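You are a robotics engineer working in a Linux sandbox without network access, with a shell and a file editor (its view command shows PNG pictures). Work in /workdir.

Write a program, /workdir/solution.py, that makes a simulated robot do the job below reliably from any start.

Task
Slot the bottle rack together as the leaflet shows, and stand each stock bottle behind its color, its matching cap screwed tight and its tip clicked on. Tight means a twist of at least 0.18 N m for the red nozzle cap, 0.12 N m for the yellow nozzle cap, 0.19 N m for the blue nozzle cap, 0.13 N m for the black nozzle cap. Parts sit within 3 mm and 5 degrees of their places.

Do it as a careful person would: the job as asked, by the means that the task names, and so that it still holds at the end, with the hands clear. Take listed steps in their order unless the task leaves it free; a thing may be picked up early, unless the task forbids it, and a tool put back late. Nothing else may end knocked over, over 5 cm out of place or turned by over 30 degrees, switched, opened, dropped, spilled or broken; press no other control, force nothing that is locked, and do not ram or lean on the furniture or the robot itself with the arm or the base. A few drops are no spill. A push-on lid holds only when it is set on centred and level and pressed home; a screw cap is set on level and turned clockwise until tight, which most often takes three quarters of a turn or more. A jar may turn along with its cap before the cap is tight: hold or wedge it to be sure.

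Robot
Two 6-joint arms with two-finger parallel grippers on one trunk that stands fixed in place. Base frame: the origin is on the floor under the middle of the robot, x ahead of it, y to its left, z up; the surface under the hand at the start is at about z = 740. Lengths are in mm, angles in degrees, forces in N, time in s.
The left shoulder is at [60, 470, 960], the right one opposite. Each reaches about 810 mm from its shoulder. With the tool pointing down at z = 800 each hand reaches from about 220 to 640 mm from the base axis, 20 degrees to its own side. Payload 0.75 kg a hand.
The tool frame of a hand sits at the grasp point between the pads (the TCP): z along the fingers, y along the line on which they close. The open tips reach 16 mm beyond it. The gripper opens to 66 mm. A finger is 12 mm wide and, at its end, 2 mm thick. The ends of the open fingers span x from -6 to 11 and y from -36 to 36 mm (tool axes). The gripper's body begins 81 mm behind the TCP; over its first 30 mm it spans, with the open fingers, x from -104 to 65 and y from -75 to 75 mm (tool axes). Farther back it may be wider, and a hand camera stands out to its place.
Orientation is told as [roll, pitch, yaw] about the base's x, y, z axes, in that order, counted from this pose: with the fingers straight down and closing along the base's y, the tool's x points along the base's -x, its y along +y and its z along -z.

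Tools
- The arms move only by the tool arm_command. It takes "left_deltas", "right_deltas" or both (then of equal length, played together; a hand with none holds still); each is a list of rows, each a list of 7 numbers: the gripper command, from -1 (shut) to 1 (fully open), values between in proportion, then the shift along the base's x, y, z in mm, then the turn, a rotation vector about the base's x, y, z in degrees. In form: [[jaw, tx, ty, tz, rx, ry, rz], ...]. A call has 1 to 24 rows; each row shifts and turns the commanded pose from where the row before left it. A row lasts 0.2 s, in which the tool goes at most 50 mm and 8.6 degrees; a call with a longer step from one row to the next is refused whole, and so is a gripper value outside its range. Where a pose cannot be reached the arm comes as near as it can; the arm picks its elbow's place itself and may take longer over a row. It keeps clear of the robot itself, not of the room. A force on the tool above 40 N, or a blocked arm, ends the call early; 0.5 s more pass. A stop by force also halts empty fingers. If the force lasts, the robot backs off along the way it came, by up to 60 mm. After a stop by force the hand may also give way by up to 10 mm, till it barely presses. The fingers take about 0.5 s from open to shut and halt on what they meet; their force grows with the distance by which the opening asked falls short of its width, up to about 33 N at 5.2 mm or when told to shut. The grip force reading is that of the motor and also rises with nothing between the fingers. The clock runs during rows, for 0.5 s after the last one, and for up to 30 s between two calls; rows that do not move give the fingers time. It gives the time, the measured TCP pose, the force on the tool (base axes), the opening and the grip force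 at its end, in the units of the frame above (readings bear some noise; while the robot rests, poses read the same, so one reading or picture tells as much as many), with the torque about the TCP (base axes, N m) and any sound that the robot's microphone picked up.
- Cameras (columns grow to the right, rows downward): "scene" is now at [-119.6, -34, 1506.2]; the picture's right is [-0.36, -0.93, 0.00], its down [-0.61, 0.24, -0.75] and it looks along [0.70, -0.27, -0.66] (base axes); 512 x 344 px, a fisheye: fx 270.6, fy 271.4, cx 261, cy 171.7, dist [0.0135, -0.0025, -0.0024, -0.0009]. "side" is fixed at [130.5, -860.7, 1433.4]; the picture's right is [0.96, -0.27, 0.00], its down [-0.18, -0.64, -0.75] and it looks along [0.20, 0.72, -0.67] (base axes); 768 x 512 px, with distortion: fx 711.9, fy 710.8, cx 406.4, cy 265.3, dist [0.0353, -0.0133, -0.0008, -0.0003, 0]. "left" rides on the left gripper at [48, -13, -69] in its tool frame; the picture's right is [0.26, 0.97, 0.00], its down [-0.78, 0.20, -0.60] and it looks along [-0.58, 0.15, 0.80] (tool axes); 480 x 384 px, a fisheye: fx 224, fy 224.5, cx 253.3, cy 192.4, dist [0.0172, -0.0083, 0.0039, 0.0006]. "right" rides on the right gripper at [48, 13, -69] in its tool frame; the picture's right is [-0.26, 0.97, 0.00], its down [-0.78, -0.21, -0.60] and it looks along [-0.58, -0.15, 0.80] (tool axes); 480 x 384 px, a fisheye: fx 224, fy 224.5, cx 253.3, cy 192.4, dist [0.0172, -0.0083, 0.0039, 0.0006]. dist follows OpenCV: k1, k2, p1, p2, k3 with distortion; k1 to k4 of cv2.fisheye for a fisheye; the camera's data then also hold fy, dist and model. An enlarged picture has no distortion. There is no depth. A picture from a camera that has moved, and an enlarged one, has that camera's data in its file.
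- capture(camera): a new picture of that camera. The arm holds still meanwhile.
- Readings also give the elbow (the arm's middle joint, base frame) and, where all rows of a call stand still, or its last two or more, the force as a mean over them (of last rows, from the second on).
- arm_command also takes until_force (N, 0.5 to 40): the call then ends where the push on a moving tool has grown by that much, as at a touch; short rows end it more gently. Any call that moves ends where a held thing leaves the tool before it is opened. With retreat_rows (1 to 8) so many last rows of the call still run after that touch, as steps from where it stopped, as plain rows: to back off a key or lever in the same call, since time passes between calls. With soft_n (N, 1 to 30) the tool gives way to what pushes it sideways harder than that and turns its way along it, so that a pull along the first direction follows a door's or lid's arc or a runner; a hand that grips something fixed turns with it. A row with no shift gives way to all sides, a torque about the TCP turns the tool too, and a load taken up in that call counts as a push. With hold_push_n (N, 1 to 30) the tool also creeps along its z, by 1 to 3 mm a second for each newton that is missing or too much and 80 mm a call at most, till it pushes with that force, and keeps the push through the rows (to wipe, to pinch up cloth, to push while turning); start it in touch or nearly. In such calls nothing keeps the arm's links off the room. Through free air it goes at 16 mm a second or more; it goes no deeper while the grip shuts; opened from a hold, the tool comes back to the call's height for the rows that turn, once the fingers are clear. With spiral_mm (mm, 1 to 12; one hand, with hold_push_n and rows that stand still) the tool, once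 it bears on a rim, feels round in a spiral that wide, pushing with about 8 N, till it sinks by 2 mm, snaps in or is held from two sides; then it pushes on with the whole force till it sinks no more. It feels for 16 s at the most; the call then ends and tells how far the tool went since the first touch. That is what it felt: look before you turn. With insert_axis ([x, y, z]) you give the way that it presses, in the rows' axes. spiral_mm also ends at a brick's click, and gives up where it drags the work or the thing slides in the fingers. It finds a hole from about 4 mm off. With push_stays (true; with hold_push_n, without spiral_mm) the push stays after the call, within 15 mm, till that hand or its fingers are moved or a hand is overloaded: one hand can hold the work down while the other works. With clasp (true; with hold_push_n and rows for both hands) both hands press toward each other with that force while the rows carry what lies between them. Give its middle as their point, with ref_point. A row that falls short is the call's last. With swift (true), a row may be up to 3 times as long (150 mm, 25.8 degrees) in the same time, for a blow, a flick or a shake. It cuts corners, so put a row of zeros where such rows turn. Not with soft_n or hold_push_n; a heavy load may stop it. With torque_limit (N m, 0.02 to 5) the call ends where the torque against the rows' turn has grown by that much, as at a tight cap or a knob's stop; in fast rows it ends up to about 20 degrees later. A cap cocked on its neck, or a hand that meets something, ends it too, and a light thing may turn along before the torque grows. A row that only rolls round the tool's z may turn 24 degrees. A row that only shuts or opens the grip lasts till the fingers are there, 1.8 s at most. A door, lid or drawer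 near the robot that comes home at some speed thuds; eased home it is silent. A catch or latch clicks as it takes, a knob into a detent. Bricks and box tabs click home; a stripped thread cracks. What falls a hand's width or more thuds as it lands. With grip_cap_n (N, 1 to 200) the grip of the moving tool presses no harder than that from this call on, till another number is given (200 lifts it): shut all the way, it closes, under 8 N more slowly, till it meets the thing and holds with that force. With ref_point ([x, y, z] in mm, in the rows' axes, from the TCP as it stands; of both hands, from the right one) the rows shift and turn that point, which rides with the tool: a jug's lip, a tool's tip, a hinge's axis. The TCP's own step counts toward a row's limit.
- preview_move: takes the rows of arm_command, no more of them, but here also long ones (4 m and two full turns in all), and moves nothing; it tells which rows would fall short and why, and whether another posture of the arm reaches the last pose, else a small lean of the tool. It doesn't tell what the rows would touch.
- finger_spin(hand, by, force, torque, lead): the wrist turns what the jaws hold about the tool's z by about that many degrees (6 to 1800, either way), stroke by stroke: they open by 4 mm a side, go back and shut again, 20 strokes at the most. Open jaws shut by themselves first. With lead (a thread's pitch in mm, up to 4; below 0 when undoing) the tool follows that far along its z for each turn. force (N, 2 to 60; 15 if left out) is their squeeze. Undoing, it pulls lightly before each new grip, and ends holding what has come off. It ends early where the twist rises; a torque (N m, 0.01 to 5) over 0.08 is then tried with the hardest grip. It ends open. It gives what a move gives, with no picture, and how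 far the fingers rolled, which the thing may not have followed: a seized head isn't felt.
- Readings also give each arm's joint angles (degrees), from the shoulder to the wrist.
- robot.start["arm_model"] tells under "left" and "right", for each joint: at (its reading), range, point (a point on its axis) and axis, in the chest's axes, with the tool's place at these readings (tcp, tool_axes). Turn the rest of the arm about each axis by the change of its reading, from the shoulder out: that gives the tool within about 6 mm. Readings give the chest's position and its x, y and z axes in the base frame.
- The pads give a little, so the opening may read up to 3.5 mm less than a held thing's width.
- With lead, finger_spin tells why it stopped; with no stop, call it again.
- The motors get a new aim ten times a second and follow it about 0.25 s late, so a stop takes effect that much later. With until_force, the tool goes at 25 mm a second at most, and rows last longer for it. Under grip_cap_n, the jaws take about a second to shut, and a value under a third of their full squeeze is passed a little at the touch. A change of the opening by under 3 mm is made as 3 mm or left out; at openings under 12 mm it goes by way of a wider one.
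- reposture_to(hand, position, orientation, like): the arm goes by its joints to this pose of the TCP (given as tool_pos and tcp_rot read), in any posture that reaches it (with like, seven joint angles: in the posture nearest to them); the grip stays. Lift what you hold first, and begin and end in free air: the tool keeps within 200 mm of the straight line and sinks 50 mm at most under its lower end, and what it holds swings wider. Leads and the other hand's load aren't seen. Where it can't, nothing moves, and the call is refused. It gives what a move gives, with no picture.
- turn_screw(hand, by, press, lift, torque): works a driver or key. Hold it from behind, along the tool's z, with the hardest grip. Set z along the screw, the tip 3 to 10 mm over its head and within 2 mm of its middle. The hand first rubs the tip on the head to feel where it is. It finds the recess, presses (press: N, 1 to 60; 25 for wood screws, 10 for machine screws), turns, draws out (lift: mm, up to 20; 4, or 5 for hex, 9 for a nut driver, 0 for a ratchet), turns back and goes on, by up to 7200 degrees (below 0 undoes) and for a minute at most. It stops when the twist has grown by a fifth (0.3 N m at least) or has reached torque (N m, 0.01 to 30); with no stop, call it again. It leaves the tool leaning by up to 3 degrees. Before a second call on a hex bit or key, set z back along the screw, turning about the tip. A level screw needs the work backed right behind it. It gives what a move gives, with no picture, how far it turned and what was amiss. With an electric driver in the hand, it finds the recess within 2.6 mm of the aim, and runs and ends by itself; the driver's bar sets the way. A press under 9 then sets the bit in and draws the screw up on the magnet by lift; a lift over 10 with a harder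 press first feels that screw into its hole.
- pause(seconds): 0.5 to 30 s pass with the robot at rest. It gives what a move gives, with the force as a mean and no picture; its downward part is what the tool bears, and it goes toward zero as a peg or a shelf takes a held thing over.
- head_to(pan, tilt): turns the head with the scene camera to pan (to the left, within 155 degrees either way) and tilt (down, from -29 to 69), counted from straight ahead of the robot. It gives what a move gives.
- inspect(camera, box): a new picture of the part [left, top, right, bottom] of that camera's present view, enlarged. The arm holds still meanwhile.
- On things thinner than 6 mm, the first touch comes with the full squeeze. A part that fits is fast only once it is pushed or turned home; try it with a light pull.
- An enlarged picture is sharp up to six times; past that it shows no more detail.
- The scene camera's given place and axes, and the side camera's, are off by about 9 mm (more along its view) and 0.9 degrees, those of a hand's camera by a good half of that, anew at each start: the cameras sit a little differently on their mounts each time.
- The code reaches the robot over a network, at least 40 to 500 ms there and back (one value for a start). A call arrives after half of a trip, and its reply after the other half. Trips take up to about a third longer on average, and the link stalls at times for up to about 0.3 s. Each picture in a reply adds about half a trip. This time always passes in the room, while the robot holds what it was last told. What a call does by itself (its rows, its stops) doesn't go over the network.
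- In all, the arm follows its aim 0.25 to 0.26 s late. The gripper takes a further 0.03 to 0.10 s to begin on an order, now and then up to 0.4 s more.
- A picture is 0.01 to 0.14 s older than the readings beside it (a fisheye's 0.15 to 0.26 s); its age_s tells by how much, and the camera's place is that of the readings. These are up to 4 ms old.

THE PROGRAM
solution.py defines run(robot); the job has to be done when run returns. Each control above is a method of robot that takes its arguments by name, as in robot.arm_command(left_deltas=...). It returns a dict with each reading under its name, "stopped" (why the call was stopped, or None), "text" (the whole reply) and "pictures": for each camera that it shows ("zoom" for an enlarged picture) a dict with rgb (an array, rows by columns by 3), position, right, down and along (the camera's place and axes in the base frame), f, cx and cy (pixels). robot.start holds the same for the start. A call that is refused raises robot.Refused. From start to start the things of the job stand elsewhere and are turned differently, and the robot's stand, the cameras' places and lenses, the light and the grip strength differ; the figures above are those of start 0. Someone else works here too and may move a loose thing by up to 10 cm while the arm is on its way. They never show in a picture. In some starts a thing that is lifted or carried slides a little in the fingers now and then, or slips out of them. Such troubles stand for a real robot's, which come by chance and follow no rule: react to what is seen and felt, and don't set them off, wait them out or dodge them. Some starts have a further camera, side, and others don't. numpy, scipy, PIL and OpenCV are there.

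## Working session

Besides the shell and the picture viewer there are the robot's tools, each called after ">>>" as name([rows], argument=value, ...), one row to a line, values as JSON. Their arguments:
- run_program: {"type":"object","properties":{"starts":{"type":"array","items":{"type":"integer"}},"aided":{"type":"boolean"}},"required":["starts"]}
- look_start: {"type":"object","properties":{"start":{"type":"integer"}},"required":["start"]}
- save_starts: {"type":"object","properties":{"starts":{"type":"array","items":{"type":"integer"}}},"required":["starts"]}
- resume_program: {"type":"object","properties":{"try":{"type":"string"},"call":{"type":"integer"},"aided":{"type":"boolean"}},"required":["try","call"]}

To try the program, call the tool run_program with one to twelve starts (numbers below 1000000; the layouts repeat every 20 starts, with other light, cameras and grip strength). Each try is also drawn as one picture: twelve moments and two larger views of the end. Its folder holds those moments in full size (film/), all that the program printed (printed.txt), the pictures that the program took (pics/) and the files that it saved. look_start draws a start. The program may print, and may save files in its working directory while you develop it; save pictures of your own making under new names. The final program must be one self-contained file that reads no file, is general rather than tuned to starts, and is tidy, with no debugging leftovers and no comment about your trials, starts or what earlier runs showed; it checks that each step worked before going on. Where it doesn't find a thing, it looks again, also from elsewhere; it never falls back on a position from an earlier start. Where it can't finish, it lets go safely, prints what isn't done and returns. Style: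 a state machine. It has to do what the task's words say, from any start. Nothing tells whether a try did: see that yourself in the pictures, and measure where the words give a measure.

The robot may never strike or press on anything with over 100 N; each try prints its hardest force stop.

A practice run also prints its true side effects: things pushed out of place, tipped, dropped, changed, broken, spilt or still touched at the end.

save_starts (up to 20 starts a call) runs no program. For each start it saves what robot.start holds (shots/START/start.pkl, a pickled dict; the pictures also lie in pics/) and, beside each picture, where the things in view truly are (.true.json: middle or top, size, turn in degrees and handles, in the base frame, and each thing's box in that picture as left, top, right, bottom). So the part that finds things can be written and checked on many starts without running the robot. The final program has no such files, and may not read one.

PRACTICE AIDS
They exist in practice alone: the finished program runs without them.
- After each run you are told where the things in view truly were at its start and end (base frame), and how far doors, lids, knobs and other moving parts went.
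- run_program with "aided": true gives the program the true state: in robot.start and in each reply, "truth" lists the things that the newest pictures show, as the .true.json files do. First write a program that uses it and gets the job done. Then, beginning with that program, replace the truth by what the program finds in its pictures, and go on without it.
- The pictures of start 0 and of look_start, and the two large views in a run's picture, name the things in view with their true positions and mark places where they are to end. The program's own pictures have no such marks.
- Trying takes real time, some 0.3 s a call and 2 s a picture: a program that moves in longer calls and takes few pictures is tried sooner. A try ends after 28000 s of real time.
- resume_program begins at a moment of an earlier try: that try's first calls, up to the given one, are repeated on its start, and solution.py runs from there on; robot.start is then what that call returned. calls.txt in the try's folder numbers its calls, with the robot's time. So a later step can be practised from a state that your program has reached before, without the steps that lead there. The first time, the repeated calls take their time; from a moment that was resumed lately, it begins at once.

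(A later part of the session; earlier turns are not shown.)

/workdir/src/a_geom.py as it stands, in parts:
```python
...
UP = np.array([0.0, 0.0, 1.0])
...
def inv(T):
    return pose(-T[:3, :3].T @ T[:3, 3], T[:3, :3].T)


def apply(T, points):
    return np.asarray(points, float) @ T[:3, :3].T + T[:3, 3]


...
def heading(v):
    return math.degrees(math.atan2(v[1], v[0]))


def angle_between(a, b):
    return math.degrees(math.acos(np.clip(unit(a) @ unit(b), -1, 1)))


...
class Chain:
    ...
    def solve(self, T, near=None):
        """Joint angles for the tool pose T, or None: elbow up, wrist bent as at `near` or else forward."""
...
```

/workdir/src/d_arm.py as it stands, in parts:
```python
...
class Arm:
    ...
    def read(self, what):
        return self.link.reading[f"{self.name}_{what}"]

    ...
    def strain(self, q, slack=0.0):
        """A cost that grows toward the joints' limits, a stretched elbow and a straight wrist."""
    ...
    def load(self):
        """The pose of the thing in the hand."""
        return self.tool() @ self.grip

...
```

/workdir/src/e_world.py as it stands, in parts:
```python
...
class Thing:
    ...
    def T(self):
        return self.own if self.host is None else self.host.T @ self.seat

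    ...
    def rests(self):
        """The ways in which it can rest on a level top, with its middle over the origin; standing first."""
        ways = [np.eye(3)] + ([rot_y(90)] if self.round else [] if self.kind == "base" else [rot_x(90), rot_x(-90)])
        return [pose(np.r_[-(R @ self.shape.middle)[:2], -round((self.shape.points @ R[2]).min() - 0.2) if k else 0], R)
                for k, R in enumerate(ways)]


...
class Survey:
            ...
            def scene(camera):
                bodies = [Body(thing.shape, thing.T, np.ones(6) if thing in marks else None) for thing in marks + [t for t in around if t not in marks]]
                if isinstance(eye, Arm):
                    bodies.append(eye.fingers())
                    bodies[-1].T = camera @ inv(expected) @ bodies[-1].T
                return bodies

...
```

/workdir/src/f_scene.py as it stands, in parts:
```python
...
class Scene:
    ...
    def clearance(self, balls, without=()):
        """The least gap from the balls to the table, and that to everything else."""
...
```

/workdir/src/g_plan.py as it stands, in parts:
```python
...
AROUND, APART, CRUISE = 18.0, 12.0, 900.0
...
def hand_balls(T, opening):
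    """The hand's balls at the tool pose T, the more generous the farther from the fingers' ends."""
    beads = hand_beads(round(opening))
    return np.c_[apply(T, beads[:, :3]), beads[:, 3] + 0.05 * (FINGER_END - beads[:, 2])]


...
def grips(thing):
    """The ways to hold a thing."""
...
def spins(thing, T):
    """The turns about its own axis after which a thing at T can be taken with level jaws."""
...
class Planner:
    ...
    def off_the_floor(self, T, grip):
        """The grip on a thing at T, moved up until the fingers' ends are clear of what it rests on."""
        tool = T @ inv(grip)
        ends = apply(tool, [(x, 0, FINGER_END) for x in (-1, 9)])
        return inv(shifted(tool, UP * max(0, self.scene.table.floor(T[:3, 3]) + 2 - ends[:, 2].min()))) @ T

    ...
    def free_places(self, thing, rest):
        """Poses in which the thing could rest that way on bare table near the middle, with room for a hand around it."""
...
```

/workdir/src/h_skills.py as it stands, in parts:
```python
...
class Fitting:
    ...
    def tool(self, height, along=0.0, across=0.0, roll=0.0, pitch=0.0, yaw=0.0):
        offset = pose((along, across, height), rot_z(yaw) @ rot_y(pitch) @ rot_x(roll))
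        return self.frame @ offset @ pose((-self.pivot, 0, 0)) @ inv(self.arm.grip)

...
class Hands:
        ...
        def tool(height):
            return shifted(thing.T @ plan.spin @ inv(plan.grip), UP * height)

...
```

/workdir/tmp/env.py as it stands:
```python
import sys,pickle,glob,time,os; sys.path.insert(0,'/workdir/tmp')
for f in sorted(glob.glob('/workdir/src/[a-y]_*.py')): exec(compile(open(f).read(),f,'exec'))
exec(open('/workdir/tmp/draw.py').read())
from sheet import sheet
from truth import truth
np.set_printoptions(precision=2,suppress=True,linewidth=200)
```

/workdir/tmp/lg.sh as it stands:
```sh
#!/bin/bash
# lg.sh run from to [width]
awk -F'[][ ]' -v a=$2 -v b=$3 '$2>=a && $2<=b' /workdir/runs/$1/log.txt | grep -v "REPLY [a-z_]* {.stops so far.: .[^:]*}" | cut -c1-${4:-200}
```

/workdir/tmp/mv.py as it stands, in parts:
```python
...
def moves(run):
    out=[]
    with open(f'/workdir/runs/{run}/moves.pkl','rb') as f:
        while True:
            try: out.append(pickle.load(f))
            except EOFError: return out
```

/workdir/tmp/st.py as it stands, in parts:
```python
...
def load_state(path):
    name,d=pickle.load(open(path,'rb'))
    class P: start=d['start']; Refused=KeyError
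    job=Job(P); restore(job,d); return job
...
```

View /workdir/tmp/s.png

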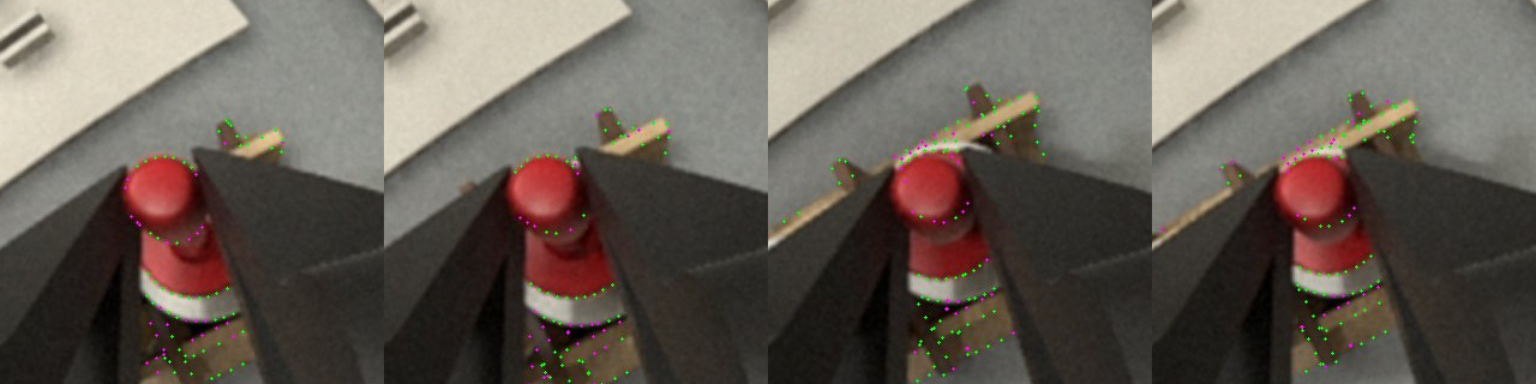

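```bash
cd /workdir && for f in runs/02[4-9]*/log.txt; do grep -A1 "SLID" $f | grep -v "^--" | sed 's/ look.*HELD/ HELD/' | paste - - | sed "s|^|${f:5:12} |; s/\t\[[0-9 ]*\]//" | cut -c1-130; done | grep -v "BIAS tip" | head -50
export OMP_NUM_THREADS=1 OPENBLAS_NUM_THREADS=1; cat > tmp/t193.py <<'E'
exec(open('/workdir/tmp/st.py').read())
job=load_state('/workdir/runs/029_start193/state_0923.pkl')
t=job.scene.tips['red']; print(t.T.round(2)); B=job.scene.base.T; print(apply(inv(B),t.middle).round(), B[:3,3].round(), heading(B[:3,0]))
print([ (len(job.planner.free_places(t,r))) for r in t.rests()])
for arm in job.hands.arms:
  for cost,nominal,width in grips(t):
    for spin in spins(t,t.T):
        grip=job.planner.off_the_floor(t.T@spin,nominal); tool=t.T@spin@inv(grip)
        c=job.scene.clearance(hand_balls(tool,width+AROUND))
        if min(c)>-6: print(arm.name,round(cost,1),width,round(angle_between(tool[:3,2],-UP)),np.round(c,1),arm.strain(arm.solve(tool)))
E
python3 tmp/t193.py
```

```text
024_start140 [928 1510]   HELD 0.71/28 [ 6.   1.1  9.4 -1.4 -8.   0.5] SLID [114, 132]    REPLY arm_command {'stops so far': '1, t
024_start140 [930 1512]   HELD 0.87/31 [ 0.1  0.9 -1.7 -1.3 -8.8  0.8] SLID [147, 150]    REPLY arm_command {'stops so far': '1, t
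024_start142 [73 180]   HELD 0.98/81 [-4.3  0.3  4.3 -0.3 -6.7  0.2] SLID [271, 281]   BIAS divider [ 0.1 -1.3  1.1] [ 0.1 -1.3  1
024_start142 [309 569]   HELD 0.93/90 [ 9.8 -0.2 -5.7 -0.4 12.6 -0.5] SLID [398, 407]   BIAS divider [ 0.6 -1.2  1.7] [ 0.6 -1.2  
024_start142 [358 653]   HELD 0.84/107 [ 2.7  0.  -3.8  0.8  8.4  0.6] SLID [309, 360]   BIAS divider [ 0.3  0.7 -0.3] [ 0.3  0.7 
024_start142 [474 871]   HELD 0.76/86 [-2.1  0.3 -1.8 -0.7 -2.6 -0.6] SLID [124, 130]   BIAS divider [-0.1  0.4  2.3] [-0.1  0.4  
024_start142 [1256 2220]   HELD 0.89/19 [ 0.5 -0.  -2.2  0.1 -2.9 -0.2] SLID [125, 127, 124]   go 22.0 al0.0 ac0.0 [-1.8  0.4 20.5
024_start142 [1278 2256]   HELD 0.75/4 [-6.2  0.1 -5.  -0.  -0.  -0.2] SLID [75, 76, 92]    REPLY arm_command {'stops so far': '1,
024_start145 [940 1535]   HELD 1.00/9 [-0.1  0.   0.9 -0.  -4.6 -0. ] SLID [109, 114, 115]   go 22.0 al0.0 ac0.0 [ 0.3 -0.5 23.1 -
024_start145 [942 1538]   HELD 0.89/9 [-0.7 -0.  -0.7  0.1 -6.8  0. ] SLID [94, 100, 99]   go 22.0 al0.0 ac0.0 [ 1.1  0.8 24.4  0.
024_start147 [255 372]   HELD 0.88/121 [ 1.7  0.1 -7.  -1.4  3.  -0.5] SLID [204, 216]   BIAS rail [ 0.4 -0.5  5.9] [ 0.4 -0.5  5.
024_start147 [272 393]   HELD 0.89/114 [ 4.3  1.3 -4.7 -1.9  5.8  0. ] SLID [191, 199]   BIAS rail [-2.  -0.7  8.3] [-2.  -0.7  8.
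024_start147 [354 510]   HELD 0.86/104 [-0.7  0.8 -4.2 -0.7  1.5  0.6] SLID [191, 200]   BIAS rail [-1.6  1.8  7. ] [-1.6  1.8  7.
024_start147 [1206 1732]   HELD 0.73/22 [ 0.8 -0.  -1.8  0.5 -0.5  0.2] SLID [3, 7]   look red tip 1.00/14 [ 1.5  0.5 -0.2 -0.   0
024_start147 [1304 1883]   HELD 1.00/26 [-0.6 -0.3 -2.1  0.4 -2.5  0.1] SLID [120, 122, 124]   hover [ 0.2  0.  20.1 -0.4  0.1  0.
024_start147 [1309 1889]   HELD 0.96/28 [ 0.1 -0.1 -0.2  0.2  0.  -0.2] SLID [134, 125, 135]   hover [-0.9  0.6 19.5 -0.1  0.3  0.
024_start156 [362 515]   HELD 0.93/99 [ 6.6 -0.4 -4.5  0.1  8.9  0. ] SLID [256, 269]   BIAS divider [ 0.4 -0.9  1.9] [ 0.4 -0.9  
024_start156 [384 545]   HELD 0.90/96 [ 5.5  0.1 -4.3 -0.1  8.7  0. ] SLID [351, 362]   BIAS divider [ 0.1 -1.7  2. ] [ 0.1 -1.7  
025_start161 [106 173]   HELD 0.88/52 [ 4.2  0.5  1.8 -1.2  8.6 -1.2] SLID [248, 259]   BIAS divider [0.2 2.2 4.6] [0.2 2.2 4.6]
025_start161 [239 322]   HELD 0.91/57 [ 2.6 -1.1  1.1  1.3  6.5  0.8] SLID [280, 285]   BIAS divider [-0.6 -0.2  4. ] [-0.6 -0.2  
025_start161 [370 489]   HELD 0.96/98 [-5.  -0.3 -3.5 -0.3 -7.1  0.6] SLID [239, 245]   BIAS divider [0.2 1.7 3.7] [0.2 1.7 3.7]
025_start161 [442 582]   HELD 0.94/109 [  4.1   0.2 -10.1  -0.4   7.1  -0.3] SLID [272, 288]   BIAS divider [1.2 0.3 1.6] [1.2 0.3
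025_start161 [455 598]   HELD 0.94/102 [-1.6 -0.5  2.5  1.5 -3.6  0.1] SLID [156, 168]   BIAS divider [-0.   0.  -1.4] [-0.   0.  
025_start161 [1161 1569]   HELD 1.00/18 [-0.7 -0.1 -0.6  0.1 -0.5 -0.1] SLID [165, 164]   hover [-0.7 -1.5 18.4 -0.2  0.1 -0.2]
025_start168 [129 271]   HELD 0.71/31 [-7.7 -0.1 16.  -0.5 -4.9 -0.9] SLID [185, 186]   BIAS divider [  0.2  -0.9 -17.5] [  0.2  -
025_start168 [176 343]   HELD 0.95/84 [-0.7 -0.2  0.9  0.4 -0.7  0.1] SLID [226, 235]   BIAS divider [ 0.8  0.4 -1.8] [ 0.8  0.4 -
025_start169 [1101 1631]   HELD 1.00/23 [ 0.8  0.1 -1.1  0.2  1.9  0.8] SLID [117, 120, 116]   hover [-1.2 -0.2 19.6 -0.1  0.7  0.
025_start169 [1232 1792]   HELD 1.00/22 [ 0.4  0.1 -0.9  0.1  2.8 -0.1] SLID [129, 126, 133]   go 22.0 al0.0 ac0.0 [ 1.3 -0.4 24.1
025_start169 [1327 1914]   HELD 0.50/12 [-10.2   0.7  -0.5  -0.4 -34.7   0.1] SLID [-5, 1]   look black tip 0.59/17 [-20.2   9.   
025_start171 [398 550]   HELD 0.83/111 [ 5.  -0.1 -4.7  0.1  7.9  0.2] SLID [345, 360]   BIAS divider [-0.  -0.4  1.4] [-0.  -0.4 
025_start171 [480 660]   HELD 0.91/99 [ 7.2 -0.2 -5.8 -0.1 11.6  0.1] SLID [351, 386]   BIAS divider [1.4 1.2 1.8] [1.4 1.2 1.8]
025_start171 [523 716]   HELD 0.88/118 [ 4.7 -0.  -3.9  0.4  9.  -0.1] SLID [271, 291]   BIAS divider [ 1.4 -0.6  0.8] [ 1.4 -0.6 
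025_start171 [580 795]   HELD 0.87/99 [ 9.1 -0.2 -6.8 -0.2 12.8  0.2] SLID [260, 291]   BIAS divider [ 0.6 -0.3  1.6] [ 0.6 -0.3  
025_start171 [610 836]   HELD 0.81/115 [ 3.4  0.1 -2.4  0.2  6.9 -0.2] SLID [231, 255]   BIAS divider [0.4 1.  0.1] [0.4 1.  0.1]
025_start174 [173 273]   HELD 0.93/108 [ 7.6 -0.2 -4.2 -0.3 10.8 -0.4] SLID [399, 401]   BIAS divider [ 0.3 -1.1  1.1] [ 0.3 -1.1 
025_start174 [216 330]   HELD 0.85/110 [ 6.2 -0.1 -4.1  0.4 10.5 -0.1] SLID [311, 338]   BIAS divider [ 0.1 -0.5 -0.2] [ 0.1 -0.5 
025_start174 [246 370]   HELD 0.85/126 [ 3.2 -0.1 -3.8  0.1  6.5 -0.3] SLID [336, 351]   BIAS divider [-0.2 -1.3 -0.4] [-0.2 -1.3 
025_start174 [266 396]   HELD 0.88/133 [ 2.9  0.  -4.5 -0.1  6.5 -0.1] SLID [312, 349]   BIAS divider [ 0.2 -1.6  0. ] [ 0.2 -1.6 
025_start174 [305 457]   HELD 0.49/63 [ -3.7   0.1 -12.7  -0.  -10.2  -0.2] SLID [217, 225]   BIAS divider [0.4 0.1 0.1] [ 0.4 -0.
025_start174 [324 482]   HELD 0.62/52 [ 5.9  0.3 -0.4 -0.7  7.2 -0.8] SLID [203, 211]   BIAS divider [0.1 2.  2.3] [0.1 2.  2.3]
025_start176 [395 619]   HELD 0.86/107 [ 8.7 -0.1 -6.  -0.5 12.2 -0.2] SLID [262, 288]   BIAS divider [ 0.8 -1.1  1.6] [ 0.8 -1.1 
025_start176 [450 699]   HELD 0.73/121 [ 3.7 -0.7 -2.   1.3  7.2  0.6] SLID [203, 230]   BIAS divider [0.7 0.1 0.5] [0.7 0.1 0.5]
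025_start178 [247 400]   HELD 0.90/92 [ 5.6 -0.4 -2.7 -0.1  6.2  0.3] SLID [306, 312]   BIAS divider [ 0.4 -0.9  1.1] [ 0.4 -0.9  
025_start178 [305 490]   HELD 0.89/88 [ -7.5  -0.5   0.7  -0.4 -10.5  -0.2] SLID [321, 325]   BIAS divider [0.3 1.3 2.7] [0.3 1.3 
025_start179 [331 477]   HELD 0.90/129 [ 8.4 -0.2 -5.   0.1 12.1  0. ] SLID [313, 351]   BIAS divider [ 0.2 -1.9  0.9] [ 0.2 -1.9 
025_start179 [363 518]   HELD 0.92/132 [ 4.1 -0.2 -3.2  0.2  7.2 -0.1] SLID [271, 303]   BIAS divider [ 0.4 -0.9  1. ] [ 0.4 -0.9 
025_start179 [395 559]   HELD 0.91/142 [ 3.8  0.4 -4.2 -0.2  8.8  0.1] SLID [307, 353]   BIAS divider [-0.   0.5  0.4] [-0.   0.5 
025_start179 [468 659]   HELD 0.90/134 [ 7.9 -0.3 -7.6  0.3 11.3  0. ] SLID [247, 282]   BIAS divider [ 0.4 -1.   1.4] [ 0.4 -1.  
025_start179 [499 700]   HELD 0.88/133 [ 3.  -0.  -3.7  0.1  6.6 -0. ] SLID [247, 259]   BIAS divider [ 0.  -1.  -0.1] [ 0.  -1.  
025_start179 [531 741]   HELD 0.91/147 [ 3.   0.3 -4.3 -0.5  8.   0.2] SLID [254, 292]   BIAS divider [ 0.4 -0.   1. ] [ 0.4 -0.  
[[  0.    -0.99   0.17 453.73]
 [  0.     0.17   0.99  -9.72]
 [ -1.    -0.     0.   746.58]
 [  0.     0.     0.     1.  ]]
[-90. 100.   7.] [378. 110. 740.] 172.8623410834721
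[10, 10]
left 10.0 18.7 0 [ 2.2 -2.2] inf
left 12.4 18.7 20 [ 2.3 -1.8] 2.4732231872646624
left 12.4 18.7 20 [2.2 6.7] inf
left 10.0 18.7 0 [ 2.2 -1.4] inf
left 12.4 18.7 20 [2.3 6. ] inf
left 12.4 18.7 20 [ 2.2 -5.3] 3.8730985503157767
left 14.2 18.7 35 [2.3 9. ] inf
left 12.8 12.5 0 [2.2 7.1] inf
right 10.0 18.7 0 [ 2.2 -2.2] inf
right 12.4 18.7 20 [ 2.3 -1.8] 7.965906612454356
right 12.4 18.7 20 [2.2 6.7] inf
right 10.0 18.7 0 [ 2.2 -1.4] inf
right 12.4 18.7 20 [2.3 6. ] inf
right 12.4 18.7 20 [ 2.2 -5.3] 7.708033132493396
right 14.2 18.7 35 [2.3 9. ] inf
right 12.8 12.5 0 [2.2 7.1] inf
```

```bash
cd /workdir && grep -H "slipped\|left the tool\|leaves the\|thud" runs/0[12]*/printed.txt runs/0[12]*/log.txt | cut -c1-190 | head -40; ls runs | wc -l; for f in runs/02[4-9]*/printed.txt; do grep -h "Trouble" $f; done | sed 's/\[.*//; s/red\|yellow\|blue\|black/C/' | cut -c1-80 | sort | uniq -c | sort -rn | head -30
```

```text
runs/022_start121/printed.txt:<run_path>.Trouble: the left arm was stopped: stopped in row 3 (left hand): the held thing left the tool; the commanded pose is now the measured one
runs/024_start140/printed.txt:Trouble: the right arm was stopped: stopped in row 1 (right hand): the held thing left the tool; the commanded pose is now the measured one
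runs/024_start140/printed.txt:The black tip has slipped from the fingers.
runs/024_start142/printed.txt:The black tip has slipped from the fingers.
runs/025_start173/printed.txt:Trouble: the left arm was stopped: stopped in row 3 (left hand): the held thing left the tool; the commanded pose is now the measured one
runs/025_start173/printed.txt:The divider has slipped from the fingers.
runs/029_start193/printed.txt:The red tip has slipped from the fingers.
runs/017_start121/log.txt:[1116 1630]    REPLY arm_command {'heard': 'thud'}
runs/017_start121/log.txt:[1116 1630]    TEXT ['heard: thud']
runs/022_start121/log.txt:[1018 1473]    REPLY arm_command {'stopped': 'stopped in row 3 (left hand): the held thing left the tool; the commanded pose is now the measured one', 'stopped in r
runs/022_start121/log.txt:<run_path>.Trouble: the left arm was stopped: stopped in row 3 (left hand): the held thing left the tool; the commanded pose is now the measured one
runs/024_start140/log.txt:[937 1523]    REPLY arm_command {'stopped': 'stopped in row 1 (right hand): the held thing left the tool; the commanded pose is now the measured one', 'stops so far
runs/024_start140/log.txt:[937 1523] STATE RECOVER click the black tip on the right arm was stopped: stopped in row 1 (right hand): the held thing left the tool; the commanded pose is now th
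runs/025_start164/log.txt:[51 109]    REPLY arm_command {'heard': 'thud'}
runs/025_start164/log.txt:[51 109]    TEXT ['heard: thud']
runs/025_start173/log.txt:[215 350]    REPLY arm_command {'stopped': 'stopped in row 3 (left hand): the held thing left the tool; the commanded pose is now the measured one', 'stopped in row
runs/025_start173/log.txt:[215 350] STATE RECOVER slot in divider 4 the left arm was stopped: stopped in row 3 (left hand): the held thing left the tool; the commanded pose is now the measur
90
     62 Trouble: reposture_to was refused: it found no way there; nothing moved
     34 Trouble: the notches of the divider do not meet
     27 Trouble: the C bottle can't be held from the side
     21 Trouble: the C bottle is not where it was
     19 Trouble: the C tip can't be taken as it lies
     13 Trouble: the fingers did not close on the C tip
     10 Trouble: the rail does not sit in its place
      8 Trouble: the divider does not sit in its place
      7 Trouble: the divider does not enter its slot
      6 Trouble: there is no place to put the rail down
      5 Trouble: the divider's notch does not catch the wall
      5 Trouble: the C tip is not where it was
      5 Trouble: the C cap is not where it was
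      4 Trouble: the C tip does not go into its place
      4 Trouble: the C tip does not click on
      3 Trouble: the rail's notches do not catch the dividers
      3 Trouble: the rail can't be brought to its place as it is held
      3 Trouble: the divider can't be brought to its place as it is held
      2 Trouble: the rail does not enter its slot
      2 Trouble: the divider can't be taken as it lies
      2 Trouble: the C tip can't be brought to its place as it is held
      1 Trouble: the right arm was stopped: stopped in row 1 (right hand): the held thin
      1 Trouble: the right arm was stopped: stopped in row 1 (right hand): the force on 
      1 Trouble: the right arm can't get to 
      1 Trouble: the notches of the rail do not meet
      1 Trouble: the left arm was stopped: stopped in row 7 (left hand): the force on th
      1 Trouble: the left arm was stopped: stopped in row 3 (left hand): the held thing 
      1 Trouble: the left arm was stopped: stopped in row 3 (left hand): the force on th
      1 Trouble: the left arm can't get to 
      1 Trouble: the base is not where it was
```

```bash
cd /workdir && tmp/lg.sh 025_start173 200 240 170 | head -40; tmp/lg.sh 022_start121 1008 1019 170;  tmp/lg.sh 024_start140 922 938 150 | grep -v REPLY; grep -h "stopped" runs/029_start185/printed.txt; n=$(grep -m1 "RECOVER.*force" runs/029_start185/log.txt | sed 's/\[\([0-9]*\) .*/\1/'); tmp/lg.sh 029_start185 $((n-16)) $((n+4)) 170
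```

```text
[201 330] STATE CHECK slot in divider 3 
[202 330]   look base 0.95/626 [ 0.2 -1.8  0.2 -0.  -0.2  0.4] | divider 0.82/80 [ 0.7 -1.6  1.   0.2 -0.4  0. ] [376]
[202 330] check divider [-0.5 -0.3  0.8] 0.3
[202 330] STATE CHOOSE  
[202 330] STATE TAKE slot in divider 4 
[202 330] plan divider 0 left 6.2 [ 26.  10. 135.   1.  36.  26.] [ 54.  32.  95.   0.  53. -43.] 0
[204 334]   look divider 0.93/86 [-0.2  0.3  0.5  0.1  0.1 -0.3] [46]
[206 336]   look divider 0.96/105 [ 0.1 -0.1  1.   0.2  0.3  0.1] [59]
[210 341]   shut divider 4.8 32.9
[212 344] STATE FIT slot in divider 4 
[214 347]   look base 0.93/640 [ 0.3  0.4  0.7  0.  -0.1 -0.1] | HELD 0.83/107 [ 1.7  0.  -1.  -0.2  1.7 -0.3] [383, 390]
[214 347]   BIAS divider [-0.3 -1.4  0.5] [-0.4 -0.4 -0.5]
[215 350]    REPLY arm_command {'stopped': 'stopped in row 3 (left hand): the held thing left the tool; the commanded pose is now the measured one', 'stopped in row 3 (le
[215 350] STATE RECOVER slot in divider 4 the left arm was stopped: stopped in row 3 (left hand): the held thing left the tool; the commanded pose is now the measured one
[218 354] STATE CHOOSE  
[218 354] STATE TAKE slot in divider 4 
[218 354] plan divider 0 left 6.1 [21. 30. 99.  0. 51. 21.] [ 54.  32.  95.   0.  54. -43.] 0
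[220 358]   look divider 0.92/86 [-0.3  0.2  0.5  0.   0.1 -0.2] [45]
[222 360]   look divider 0.96/106 [-0.1 -0.1  0.9  0.1  0.2  0. ] [60]
[229 368]   shut divider 4.8 33.2
[231 371] STATE FIT slot in divider 4 
[233 375]   look base 0.90/641 [-0.1  0.2  0.6  0.1 -0.1  0. ] | HELD 0.82/108 [ 1.  -0.  -0.5 -0.1  0.9 -0.3] [367, 376]
[233 375]   BIAS divider [-0.9 -0.3  0.6] [-0.9  0.3  0. ]
[234 378]   go 62.0 al-3.0 ac1.5 ro6.0 [-3.2  1.2 62.8  6.  -0.2 -0. ] [5.8, -8.1, -2.9]
[235 378]   look base 0.89/639 [ 0.1 -0.3  0.4 -0.   0.  -0.1] | HELD 0.85/109 [ 1.1  0.1 -0.6 -0.2  1.  -0.3] [364, 371]
[235 378]   BIAS divider [-0.4 -0.9  1.3] [-0.5 -0.3  0.6]
[235 378]   hover [-3.3  1.1 62.9  6.2  0.   0. ]
[236 380]   go 49.5 al-3.0 ac1.5 ro6.0 [-2.9  0.5 50.5  6.1  0.  -0.1] [-0.4, -0.1, 2.2]
[237 382]   go 47.0 al-3.0 ac1.5 ro6.0 [-3.5  0.4 46.3  5.8  0.   0.1] [-1.9, 2.0, 3.2]
[238 383]   go 45.3 al-3.0 [-2.5 -0.1 45.6 -0.   0.  -0.4] [-5.6, 6.7, 0.7]
[239 386]   wriggle 36.3 al-2.5 pi-5.0 [-1.9 -0.2 36.1 -0.  -4.9 -0.1] [-5.6, 5.7, 2.6]
[240 386]   look base 0.86/496 [-0.   0.1  0.2  0.1 -0.   0.1] | HELD 0.79/108 [ 1.  -0.1 -0.7 -0.   1.  -0.3] [271, 280]
[240 386]   BIAS divider [-0.1 -1.3  1.3] [-0.3 -0.7  0.6]
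[1008 1462]   turn 56 55.1 0.55 -0.48 [-2.2  0.3  0.7] 29.7 44.6
[1009 1463]   turn 60 59.2 0.3 -0.33 [-2.2  0.4  0.7] 28.7 44.6
[1010 1463] TRUTH [('blue stock bot', [352.0, 23.0, 853.0], -101.0, 1), ('blue nozzle ca', [353.0, 23.0, 912.0], -175.0, 1)]
[1011 1465]   turn 64 63.0 0.44 -0.34 [-2.4  0.8  0.8] 28.1 44.6
[1012 1466]   turn 68 67.6 0.29 -0.26 [-2.8  1.7  0.7] 27.1 44.6
[1013 1467]   turn 72 71.4 0.35 -0.28 [-3.   2.1  0.9] 26.1 44.6
[1014 1468]   turn 76 75.6 0.32 -0.25 [-2.4  2.1  1. ] 25.1 44.6
[1015 1468] TRUTH [('blue stock bot', [353.0, 21.0, 853.0], -102.0, 2), ('blue nozzle ca', [355.0, 20.0, 912.0], -175.0, 2)]
[1016 1470]   turn 80 79.8 0.12 -0.1 [-2.   2.9  1. ] 23.8 44.6
[1017 1471]   turn 84 83.7 0.21 -0.18 [-1.3  2.9  1.3] 22.4 44.6
[1018 1473]    REPLY arm_command {'stopped': 'stopped in row 3 (left hand): the held thing left the tool; the commanded pose is now the measured one', 'stopped in row 3 (
[1018 1473] Traceback (most recent call last):
[1018 1473] END
[924 1500]   shut black tip 11.3 33.2
[926 1504] STATE FIT click the black tip on 
[928 1510]   look base 0.79/152 [-0.2  0.2 -0.  -0.   0.2 -0.2] | black bottle 0.80/56 [-1.3  0.2 -0.5  0.1  0.5 -0.2] | black cap 0.85/93 [ 0.   0.  
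[929 1512]   go 22.0 al0.0 ac0.0 [ 0.7 -1.4 19.6 -0.5  0.2  0.2] [-3.1, -17.2, -0.3]
[930 1512]   look base 0.78/175 [ 0.2 -0.1  0.4 -0.2  0.1 -0. ] | black bottle 0.82/55 [-0.3  0.2  0.8  0.1  0.4 -0. ] | black cap 0.87/95 [ 0.5  0.1 
[931 1515]   go 22.0 al0.0 ac0.0 [ 1.  -1.7 19.8 -0.4 -0.2 -0.3] [-4.9, -18.1, -2.0]
[932 1515]   look base 0.82/191 [-0.5 -0.3  0.1 -0.1  0.2 -0. ] | black bottle 0.69/62 [-0.9  0.2  0.7  0.   0.4 -0. ] | black cap 0.86/90 [-0.5  0.2 
[933 1518]   go 22.0 al0.0 ac0.0 [ 1.3 -0.8 21.2 -0.1 -0.1 -0.4] [-5.6, -17.8, -2.2]
[934 1518]   look base 0.75/211 [ 0.3 -0.2 -0.2 -0.3  0.2  0.1] | black bottle 0.58/59 [ 0.6 -0.4 -0.2 -0.2  0.1  0.1] | black cap 0.88/90 [ 0.9 -0.1 
[937 1523] STATE RECOVER click the black tip on the right arm was stopped: stopped in row 1 (right hand): the held thing left the tool; the commanded 
Trouble: the left arm was stopped: stopped in row 7 (left hand): the force on the tool passed its limit at 40 N (the readings are from after the stop); the commanded pose is now the measured one
[834 1564]   shut black bottle 45.5 33.0
[835 1565]   turn 2.5 2.0 0.33 0.42 -0.1 31.0
[836 1566]   turn 5.0 4.4 0.31 0.42 -0.13 31.0
[837 1568]   turn 7.5 6.7 0.34 0.42 -0.19 31.0
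[838 1569]   turn 10.0 9.2 0.41 0.42 -0.14 31.0
[839 1570]   turn 12.5 11.4 0.4 0.42 -0.23 31.0
[840 1572]   turn 15.0 14.2 0.36 0.42 -0.21 31.0
[841 1573]   turn 17.5 16.2 0.38 0.42 -0.19 31.0
[842 1574]   turn 20.0 18.5 0.5 0.42 -0.33 31.0
[846 1583]    REPLY arm_command {'stopped': 'stopped in row 7 (left hand): the force on the tool passed its limit at 40 N (the readings are from after the stop); the comm
[846 1583] STATE RECOVER screw the black cap tight the left arm was stopped: stopped in row 7 (left hand): the force on the tool passed its limit at 40 N (the readings ar
```

```bash
cd /workdir && tmp/lg.sh 029_start185 812 834 230 | grep -v "stroke"; tmp/lg.sh 029_start185 846 875 230 | grep -v REPLY; sed -n '843,849p' runs/029_start185/calls.txt | cut -c1-150; python3 - <<'E'
import pickle,numpy as np
np.set_printoptions(precision=1,suppress=True,linewidth=200)
f=open('/workdir/runs/029_start185/moves.pkl','rb')
while True:
    try: m=pickle.load(f)
    except EOFError: break
    if 825<=m[0]<=848: print(m[0],m[1],m[4],m[7],m[8])
E
```

```text
[821 1542]   look base 0.75/229 [ 0.  -0.1  0.1  0.3  0.   0. ] | black bottle 0.57/35 [-0.1 -1.3  0.4  0.8  0.   0. ] | black cap 0.90/91 [-0.2 -2.5  0.7  1.2  0.6  0. ] [131, 131]
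[823 1546]   look base 0.75/228 [-0.1 -0.1  0.2  0.3 -0.  -0.1] | black bottle 0.60/31 [ 0.2 -0.1  0.5  0.7 -0.1 -0.1] | black cap 0.92/96 [ 0.1 -1.4  0.7  0.2 -0.  -0.1] [135, 132]
[825 1550]   shut black cap 31.0 32.7
[827 1553]   look base 0.86/223 [0.2 3.  1.1 0.2 0.3 0.1] | black bottle 0.80/144 [-1.3  0.9  1.8 -0.6  0.6  0.1] [161]
[829 1556]   look base 0.86/225 [-0.1 -0.2  1.5  0.3  0.1  0.1] | black bottle 0.81/179 [ 0.3 -1.7  2.3 -0.4  0.3  0.1] [178]
[834 1564]   shut black bottle 45.5 33.0
[846 1583] STATE RECOVER screw the black cap tight the left arm was stopped: stopped in row 7 (left hand): the force on the tool passed its limit at 40 N (the readings are from after the stop); the commanded pose is now the measur
[852 1592] STATE CHOOSE  
[852 1592] STATE SCREW screw the black cap tight 
[852 1592] side True [339. 205. 799.] 19 [ 71.  47.  93.  11. -43.  -6.]
[855 1596]   look base 0.67/254 [ 0.6 -3.1  1.   0.1 -0.  -0.3] | black bottle 0.57/61 [ 0.7 -2.7  1.3  0.1 -0.3 -0.3] | black cap 0.88/75 [ 0.3 -2.8 -0.5 -0.6 -1.1 -0.3] [116, 118]
[857 1599]   look base 0.78/229 [-0.3  0.3  0.2  0.2 -0.1  0.1] | black bottle 0.41/48 [-0.6  0.4  0.2  0.6  0.   0.1] | black cap 0.88/95 [-0.6 -0.5  1.6  1.1  0.1  0.1] [100, 133]
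[860 1606]   shut black cap 31.7 33.2
[865 1614]   stroke [ 0.  -0.1 94.8] [ 0. -0. -0. -0. -0.] [0.14, 0.21, 0.3, 0.26, 0.19] 31.7
[870 1623]   look base 0.80/231 [-0.   0.2  0.4  0.2 -0.2 -0.1] | black bottle 0.63/30 [-1.1 -0.7  0.4  0.7 -0.5 -0.1] | black cap 0.87/90 [-1.9 -1.6  0.1  4.3  1.6 -0.1] [142, 133]
[872 1626]   look base 0.75/229 [-0.2 -0.1  0.6  0.3 -0.1 -0.1] | black bottle 0.51/31 [-0.5 -0.5  0.6  0.5 -0.3 -0.1] | black cap 0.93/96 [-1.  -1.7  0.9 -2.4 -1.3 -0.1] [133, 137]
[874 1631]   shut black cap 31.0 33.4
843 1575.3 s arm_command
844 1577.8 s arm_command
845 1580.5 s arm_command
846 1582.7 s arm_command
847 1583.9 s arm_command
848 1586.6 s arm_command
849 1587.7 s reposture_to
826 left [ 45.1  15.8 108.9  -2.3  55.  129.3] [ 45.1  11.5 105.4  -2.3  62.8 129.3] [ 45.   11.6 105.5  -2.3  62.8 129.2]
828 right [ 71.4  47.8  92.3  11.6 -43.5  -6.4] [ 70.6  52.8  81.2  12.2 -37.3  -8.1] [ 70.7  52.7  81.3  11.9 -37.4  -7.6]
830 right [ 70.7  52.7  81.3  11.9 -37.4  -7.6] [ 70.   58.5  69.4  13.3 -31.3  -9.8] [ 70.1  58.2  69.8  13.  -31.4  -9.2]
831 right [ 70.1  58.2  69.8  13.  -31.4  -9.2] [ 70.   58.3  69.6  13.1 -31.1  -9.6] [ 70.1  58.2  69.7  12.9 -31.3  -9.2]
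832 right [ 70.1  58.2  69.7  12.9 -31.3  -9.2] [ 70.   58.3  69.5  13.1 -31.1  -9.6] [ 70.1  58.2  69.6  13.2 -30.9  -9.7]
833 right [ 70.1  58.2  69.6  13.2 -30.9  -9.7] [ 70.   58.3  69.5  13.3 -30.9  -9.8] [ 70.   58.2  69.5  13.2 -30.9  -9.7]
845 right [ 69.9  58.4  69.3  13.9 -31.2 -10.7] [ 71.1  47.1  93.4  11.4 -43.8  -6.5] [ 71.   47.6  93.   12.2 -43.4  -7.1]
848 right [ 71.   47.4  93.2  11.8 -43.4  -6.9] [ 72.7  38.2 112.7  12.1 -53.6  -5.2] [ 72.4  39.8 112.1  12.9 -53.6  -6.2]
```

```bash
cd /workdir && grep -h "check divider\|check rail" runs/029*/log.txt | awk '{print}' | sed 's/^\[[0-9 ]*\] check //' | tr -d '[]' | awk '{z=$4; if (z>2||z<-2||$5>2.5) print; else n++} END {print n, "fine"}'; for r in 194 199; do n=$(grep -m1 "RECOVER.*does not sit" runs/029_start$r/log.txt | sed 's/\[\([0-9]*\) .*/\1/'); tmp/lg.sh 029_start$r $((n-9)) $((n+12)) 190 | grep -v "REPLY\|BIAS"; done
```

```text
rail 0.  0.2 3.  1.6
rail 0.4 0.3 2.2 0.7
rail -0.1 -0.3  3.9 0.7
divider 0.1 0.1 4.3 0.8
divider -0.   0.6  4.1 1.1
divider -0.1  0.5  4.3 1.0
divider -0.1  0.3  4.9 0.7
divider -0.   0.5  2.9 1.1
divider -0.   0.5  3.6 1.1
rail -0.6  1.5  2.5 1.7
rail 0.3 0.8 3.4 1.2
rail 0.2 0.5 3.2 0.9
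rail 0.2 0.5 3.2 1.2
rail 0.4 0.2 3.2 1.4
rail 0.3 0.2 3.2 1.2
rail 0.3 0.2 3.3 1.1
rail 0.1 0.7 3.4 1.1
61 fine
[90 196]   go 16.9 [-0.4 -0.5 16.4  0.1 -0.2  0.4] [-11.0, 11.4, 0.4]
[91 196]   look base 0.96/368 [-0.4  0.3 -0.5 -0.   0.2 -0. ] | HELD 0.96/95 [ 0.6 -0.4 -0.1  0.1  0.7  0.1] [259]
[92 198]   go 11.0 al-0.2 pi0.0 ya0.0 [-0.7 -0.9  9.5 -0.2  0.1  0.4] [-7.4, 8.0, 2.4]
[93 200]   go 3.5 al-0.4 pi0.0 ya0.0 [-0.4 -0.8  3.  -0.3  0.2 -0. ] [-8.4, 8.3, 2.5]
[94 201]   go -3.0 al-0.2 pi0.0 ya0.0 [-0.4 -0.8  1.1 -0.3  0.3 -0.1] [-6.3, 5.6, 7.4]
[98 207] STATE CHECK slot in divider 1 
[99 207]   look base 0.96/465 [-0.2  0.3 -0.5 -0.  -0.1  0.1] | divider 0.93/80 [-0.4  0.5  3.9  0.  -0.9 -0.2] [304]
[99 207] check divider [0.1 0.1 4.3] 0.8
[99 207] STATE RECOVER slot in divider 1 the divider does not sit in its place
[102 212] STATE CHOOSE  
[102 212] STATE TAKE slot in divider 1 
[102 212] plan divider 0 left 7.1 6.0 [ 41.  51.  58.   2.  71. 125.] [ 41.  52.  57.   3.  72. 125.] 0
[104 218]   look divider 0.82/85 [ 1.3 -3.4  0.1 -0.1  0.   0.6] [36]
[106 220]   look divider 0.75/106 [ 0.2  1.3 -1.  -0.4  0.  -0.1] [38]
[304 530]   go 13.0 [-1.   2.  13.7  0.3  0.4 -0. ] [-1.2, 0.6, 1.9]
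[305 530]   look base 0.82/242 [ 2.7 -1.8 -0.3  0.2 -0.  -0.5] | HELD 0.88/99 [-0.1  0.3 -0.9  0.4 -0.   0.3] [150]
[306 532]   go 8.1 al1.4 ac0.0 [2.1 0.8 9.3 0.3 0.1 0.1] [-2.4, 3.1, 2.5]
[307 534]   go 3.3 al1.0 ac0.0 [1.8 1.1 3.  0.3 0.2 0.1] [0.8, -1.0, 2.3]
[308 535]   go -3.0 al0.9 ac0.0 [ 1.7  0.9 -0.8  0.3  0.4 -0. ] [-2.2, 3.0, 5.3]
[312 540] STATE CHECK slot in the rail 
[313 540]   look base 0.83/392 [ 0.1  0.2 -0.3  0.  -0.1  0.2] | rail 0.99/178 [ 0.3 -1.4  2.2 -1.7  0.2  0.2] [275]
[313 540] check rail [-0.6  1.5  2.5] 1.7
[313 540] STATE RECOVER slot in the rail the rail does not sit in its place
[316 546] STATE CHOOSE  
[316 546] STATE TAKE slot in the rail 
[316 546] plan rail 0 left 1.6 6.0 [42. 36. 88.  2. 56. 33.] [43. 37. 88.  1. 57. 35.] 0
[318 551]   look rail 0.92/216 [-3.5  0.9  0.3  0.9 -0.   0. ] [113]
[320 554]   look rail 0.86/195 [-0.3  0.3 -0.7  1.  -0.1  0. ] [89]
```

```bash
cd /workdir && for f in runs/02[4-9]*/log.txt; do grep "RECOVER.*not where" $f | head -2 | sed "s|^|${f:5:12} |" | cut -c1-130; done; ls runs/029_start182 | grep -v "^o0\|^state"; cat runs/029_start182/printed.txt | head
```

```text
024_start140 [979 1630] STATE RECOVER click the black tip on the black tip is not where it was
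024_start142 [754 1362] STATE RECOVER set the yellow cap on the yellow cap is not where it was
024_start142 [1231 2177] STATE RECOVER click the black tip on the black cap is not where it was
024_start145 [565 929] STATE RECOVER set the blue cap on the blue cap is not where it was
024_start145 [917 1500] STATE RECOVER click the black tip on the black cap is not where it was
024_start147 [697 976] STATE RECOVER set the yellow cap on the yellow cap is not where it was
024_start147 [1069 1490] STATE RECOVER screw the black cap tight the black bottle is not where it was
024_start151 [377 572] STATE RECOVER stand the black bottle in the rack the black bottle is not where it was
024_start151 [391 596] STATE RECOVER stand the black bottle in the rack the black bottle is not where it was
024_start156 [503 711] STATE RECOVER stand the red bottle in the rack the red bottle is not where it was
024_start156 [513 728] STATE RECOVER stand the red bottle in the rack the red bottle is not where it was
025_start164 [53 110] STATE RECOVER slot in divider 1 the base is not where it was
025_start168 [1144 2004] STATE RECOVER click the black tip on the yellow bottle is not where it was
029_start182 [1071 1720] STATE RECOVER click the black tip on the blue bottle is not where it was
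calls.txt
film
film.png
log.txt
moves.pkl
o1010.jpg
o1014.jpg
o1015.jpg
o1017.jpg
o1034.jpg
o1035.jpg
o1037.jpg
o1038.jpg
o1040.jpg
o1053.jpg
o1054.jpg
o1056.jpg
o1057.jpg
o1059.jpg
o1071.jpg
o1076.jpg
o1078.jpg
o1079.jpg
o1081.jpg
o1097.jpg
o1098.jpg
o1100.jpg
o1101.jpg
o1103.jpg
o1123.jpg
o1124.jpg
pics
printed.txt
solution.py
Trouble: the divider's notch does not catch the wall
Trouble: the blue bottle is not where it was
The rack is together and filled.
```

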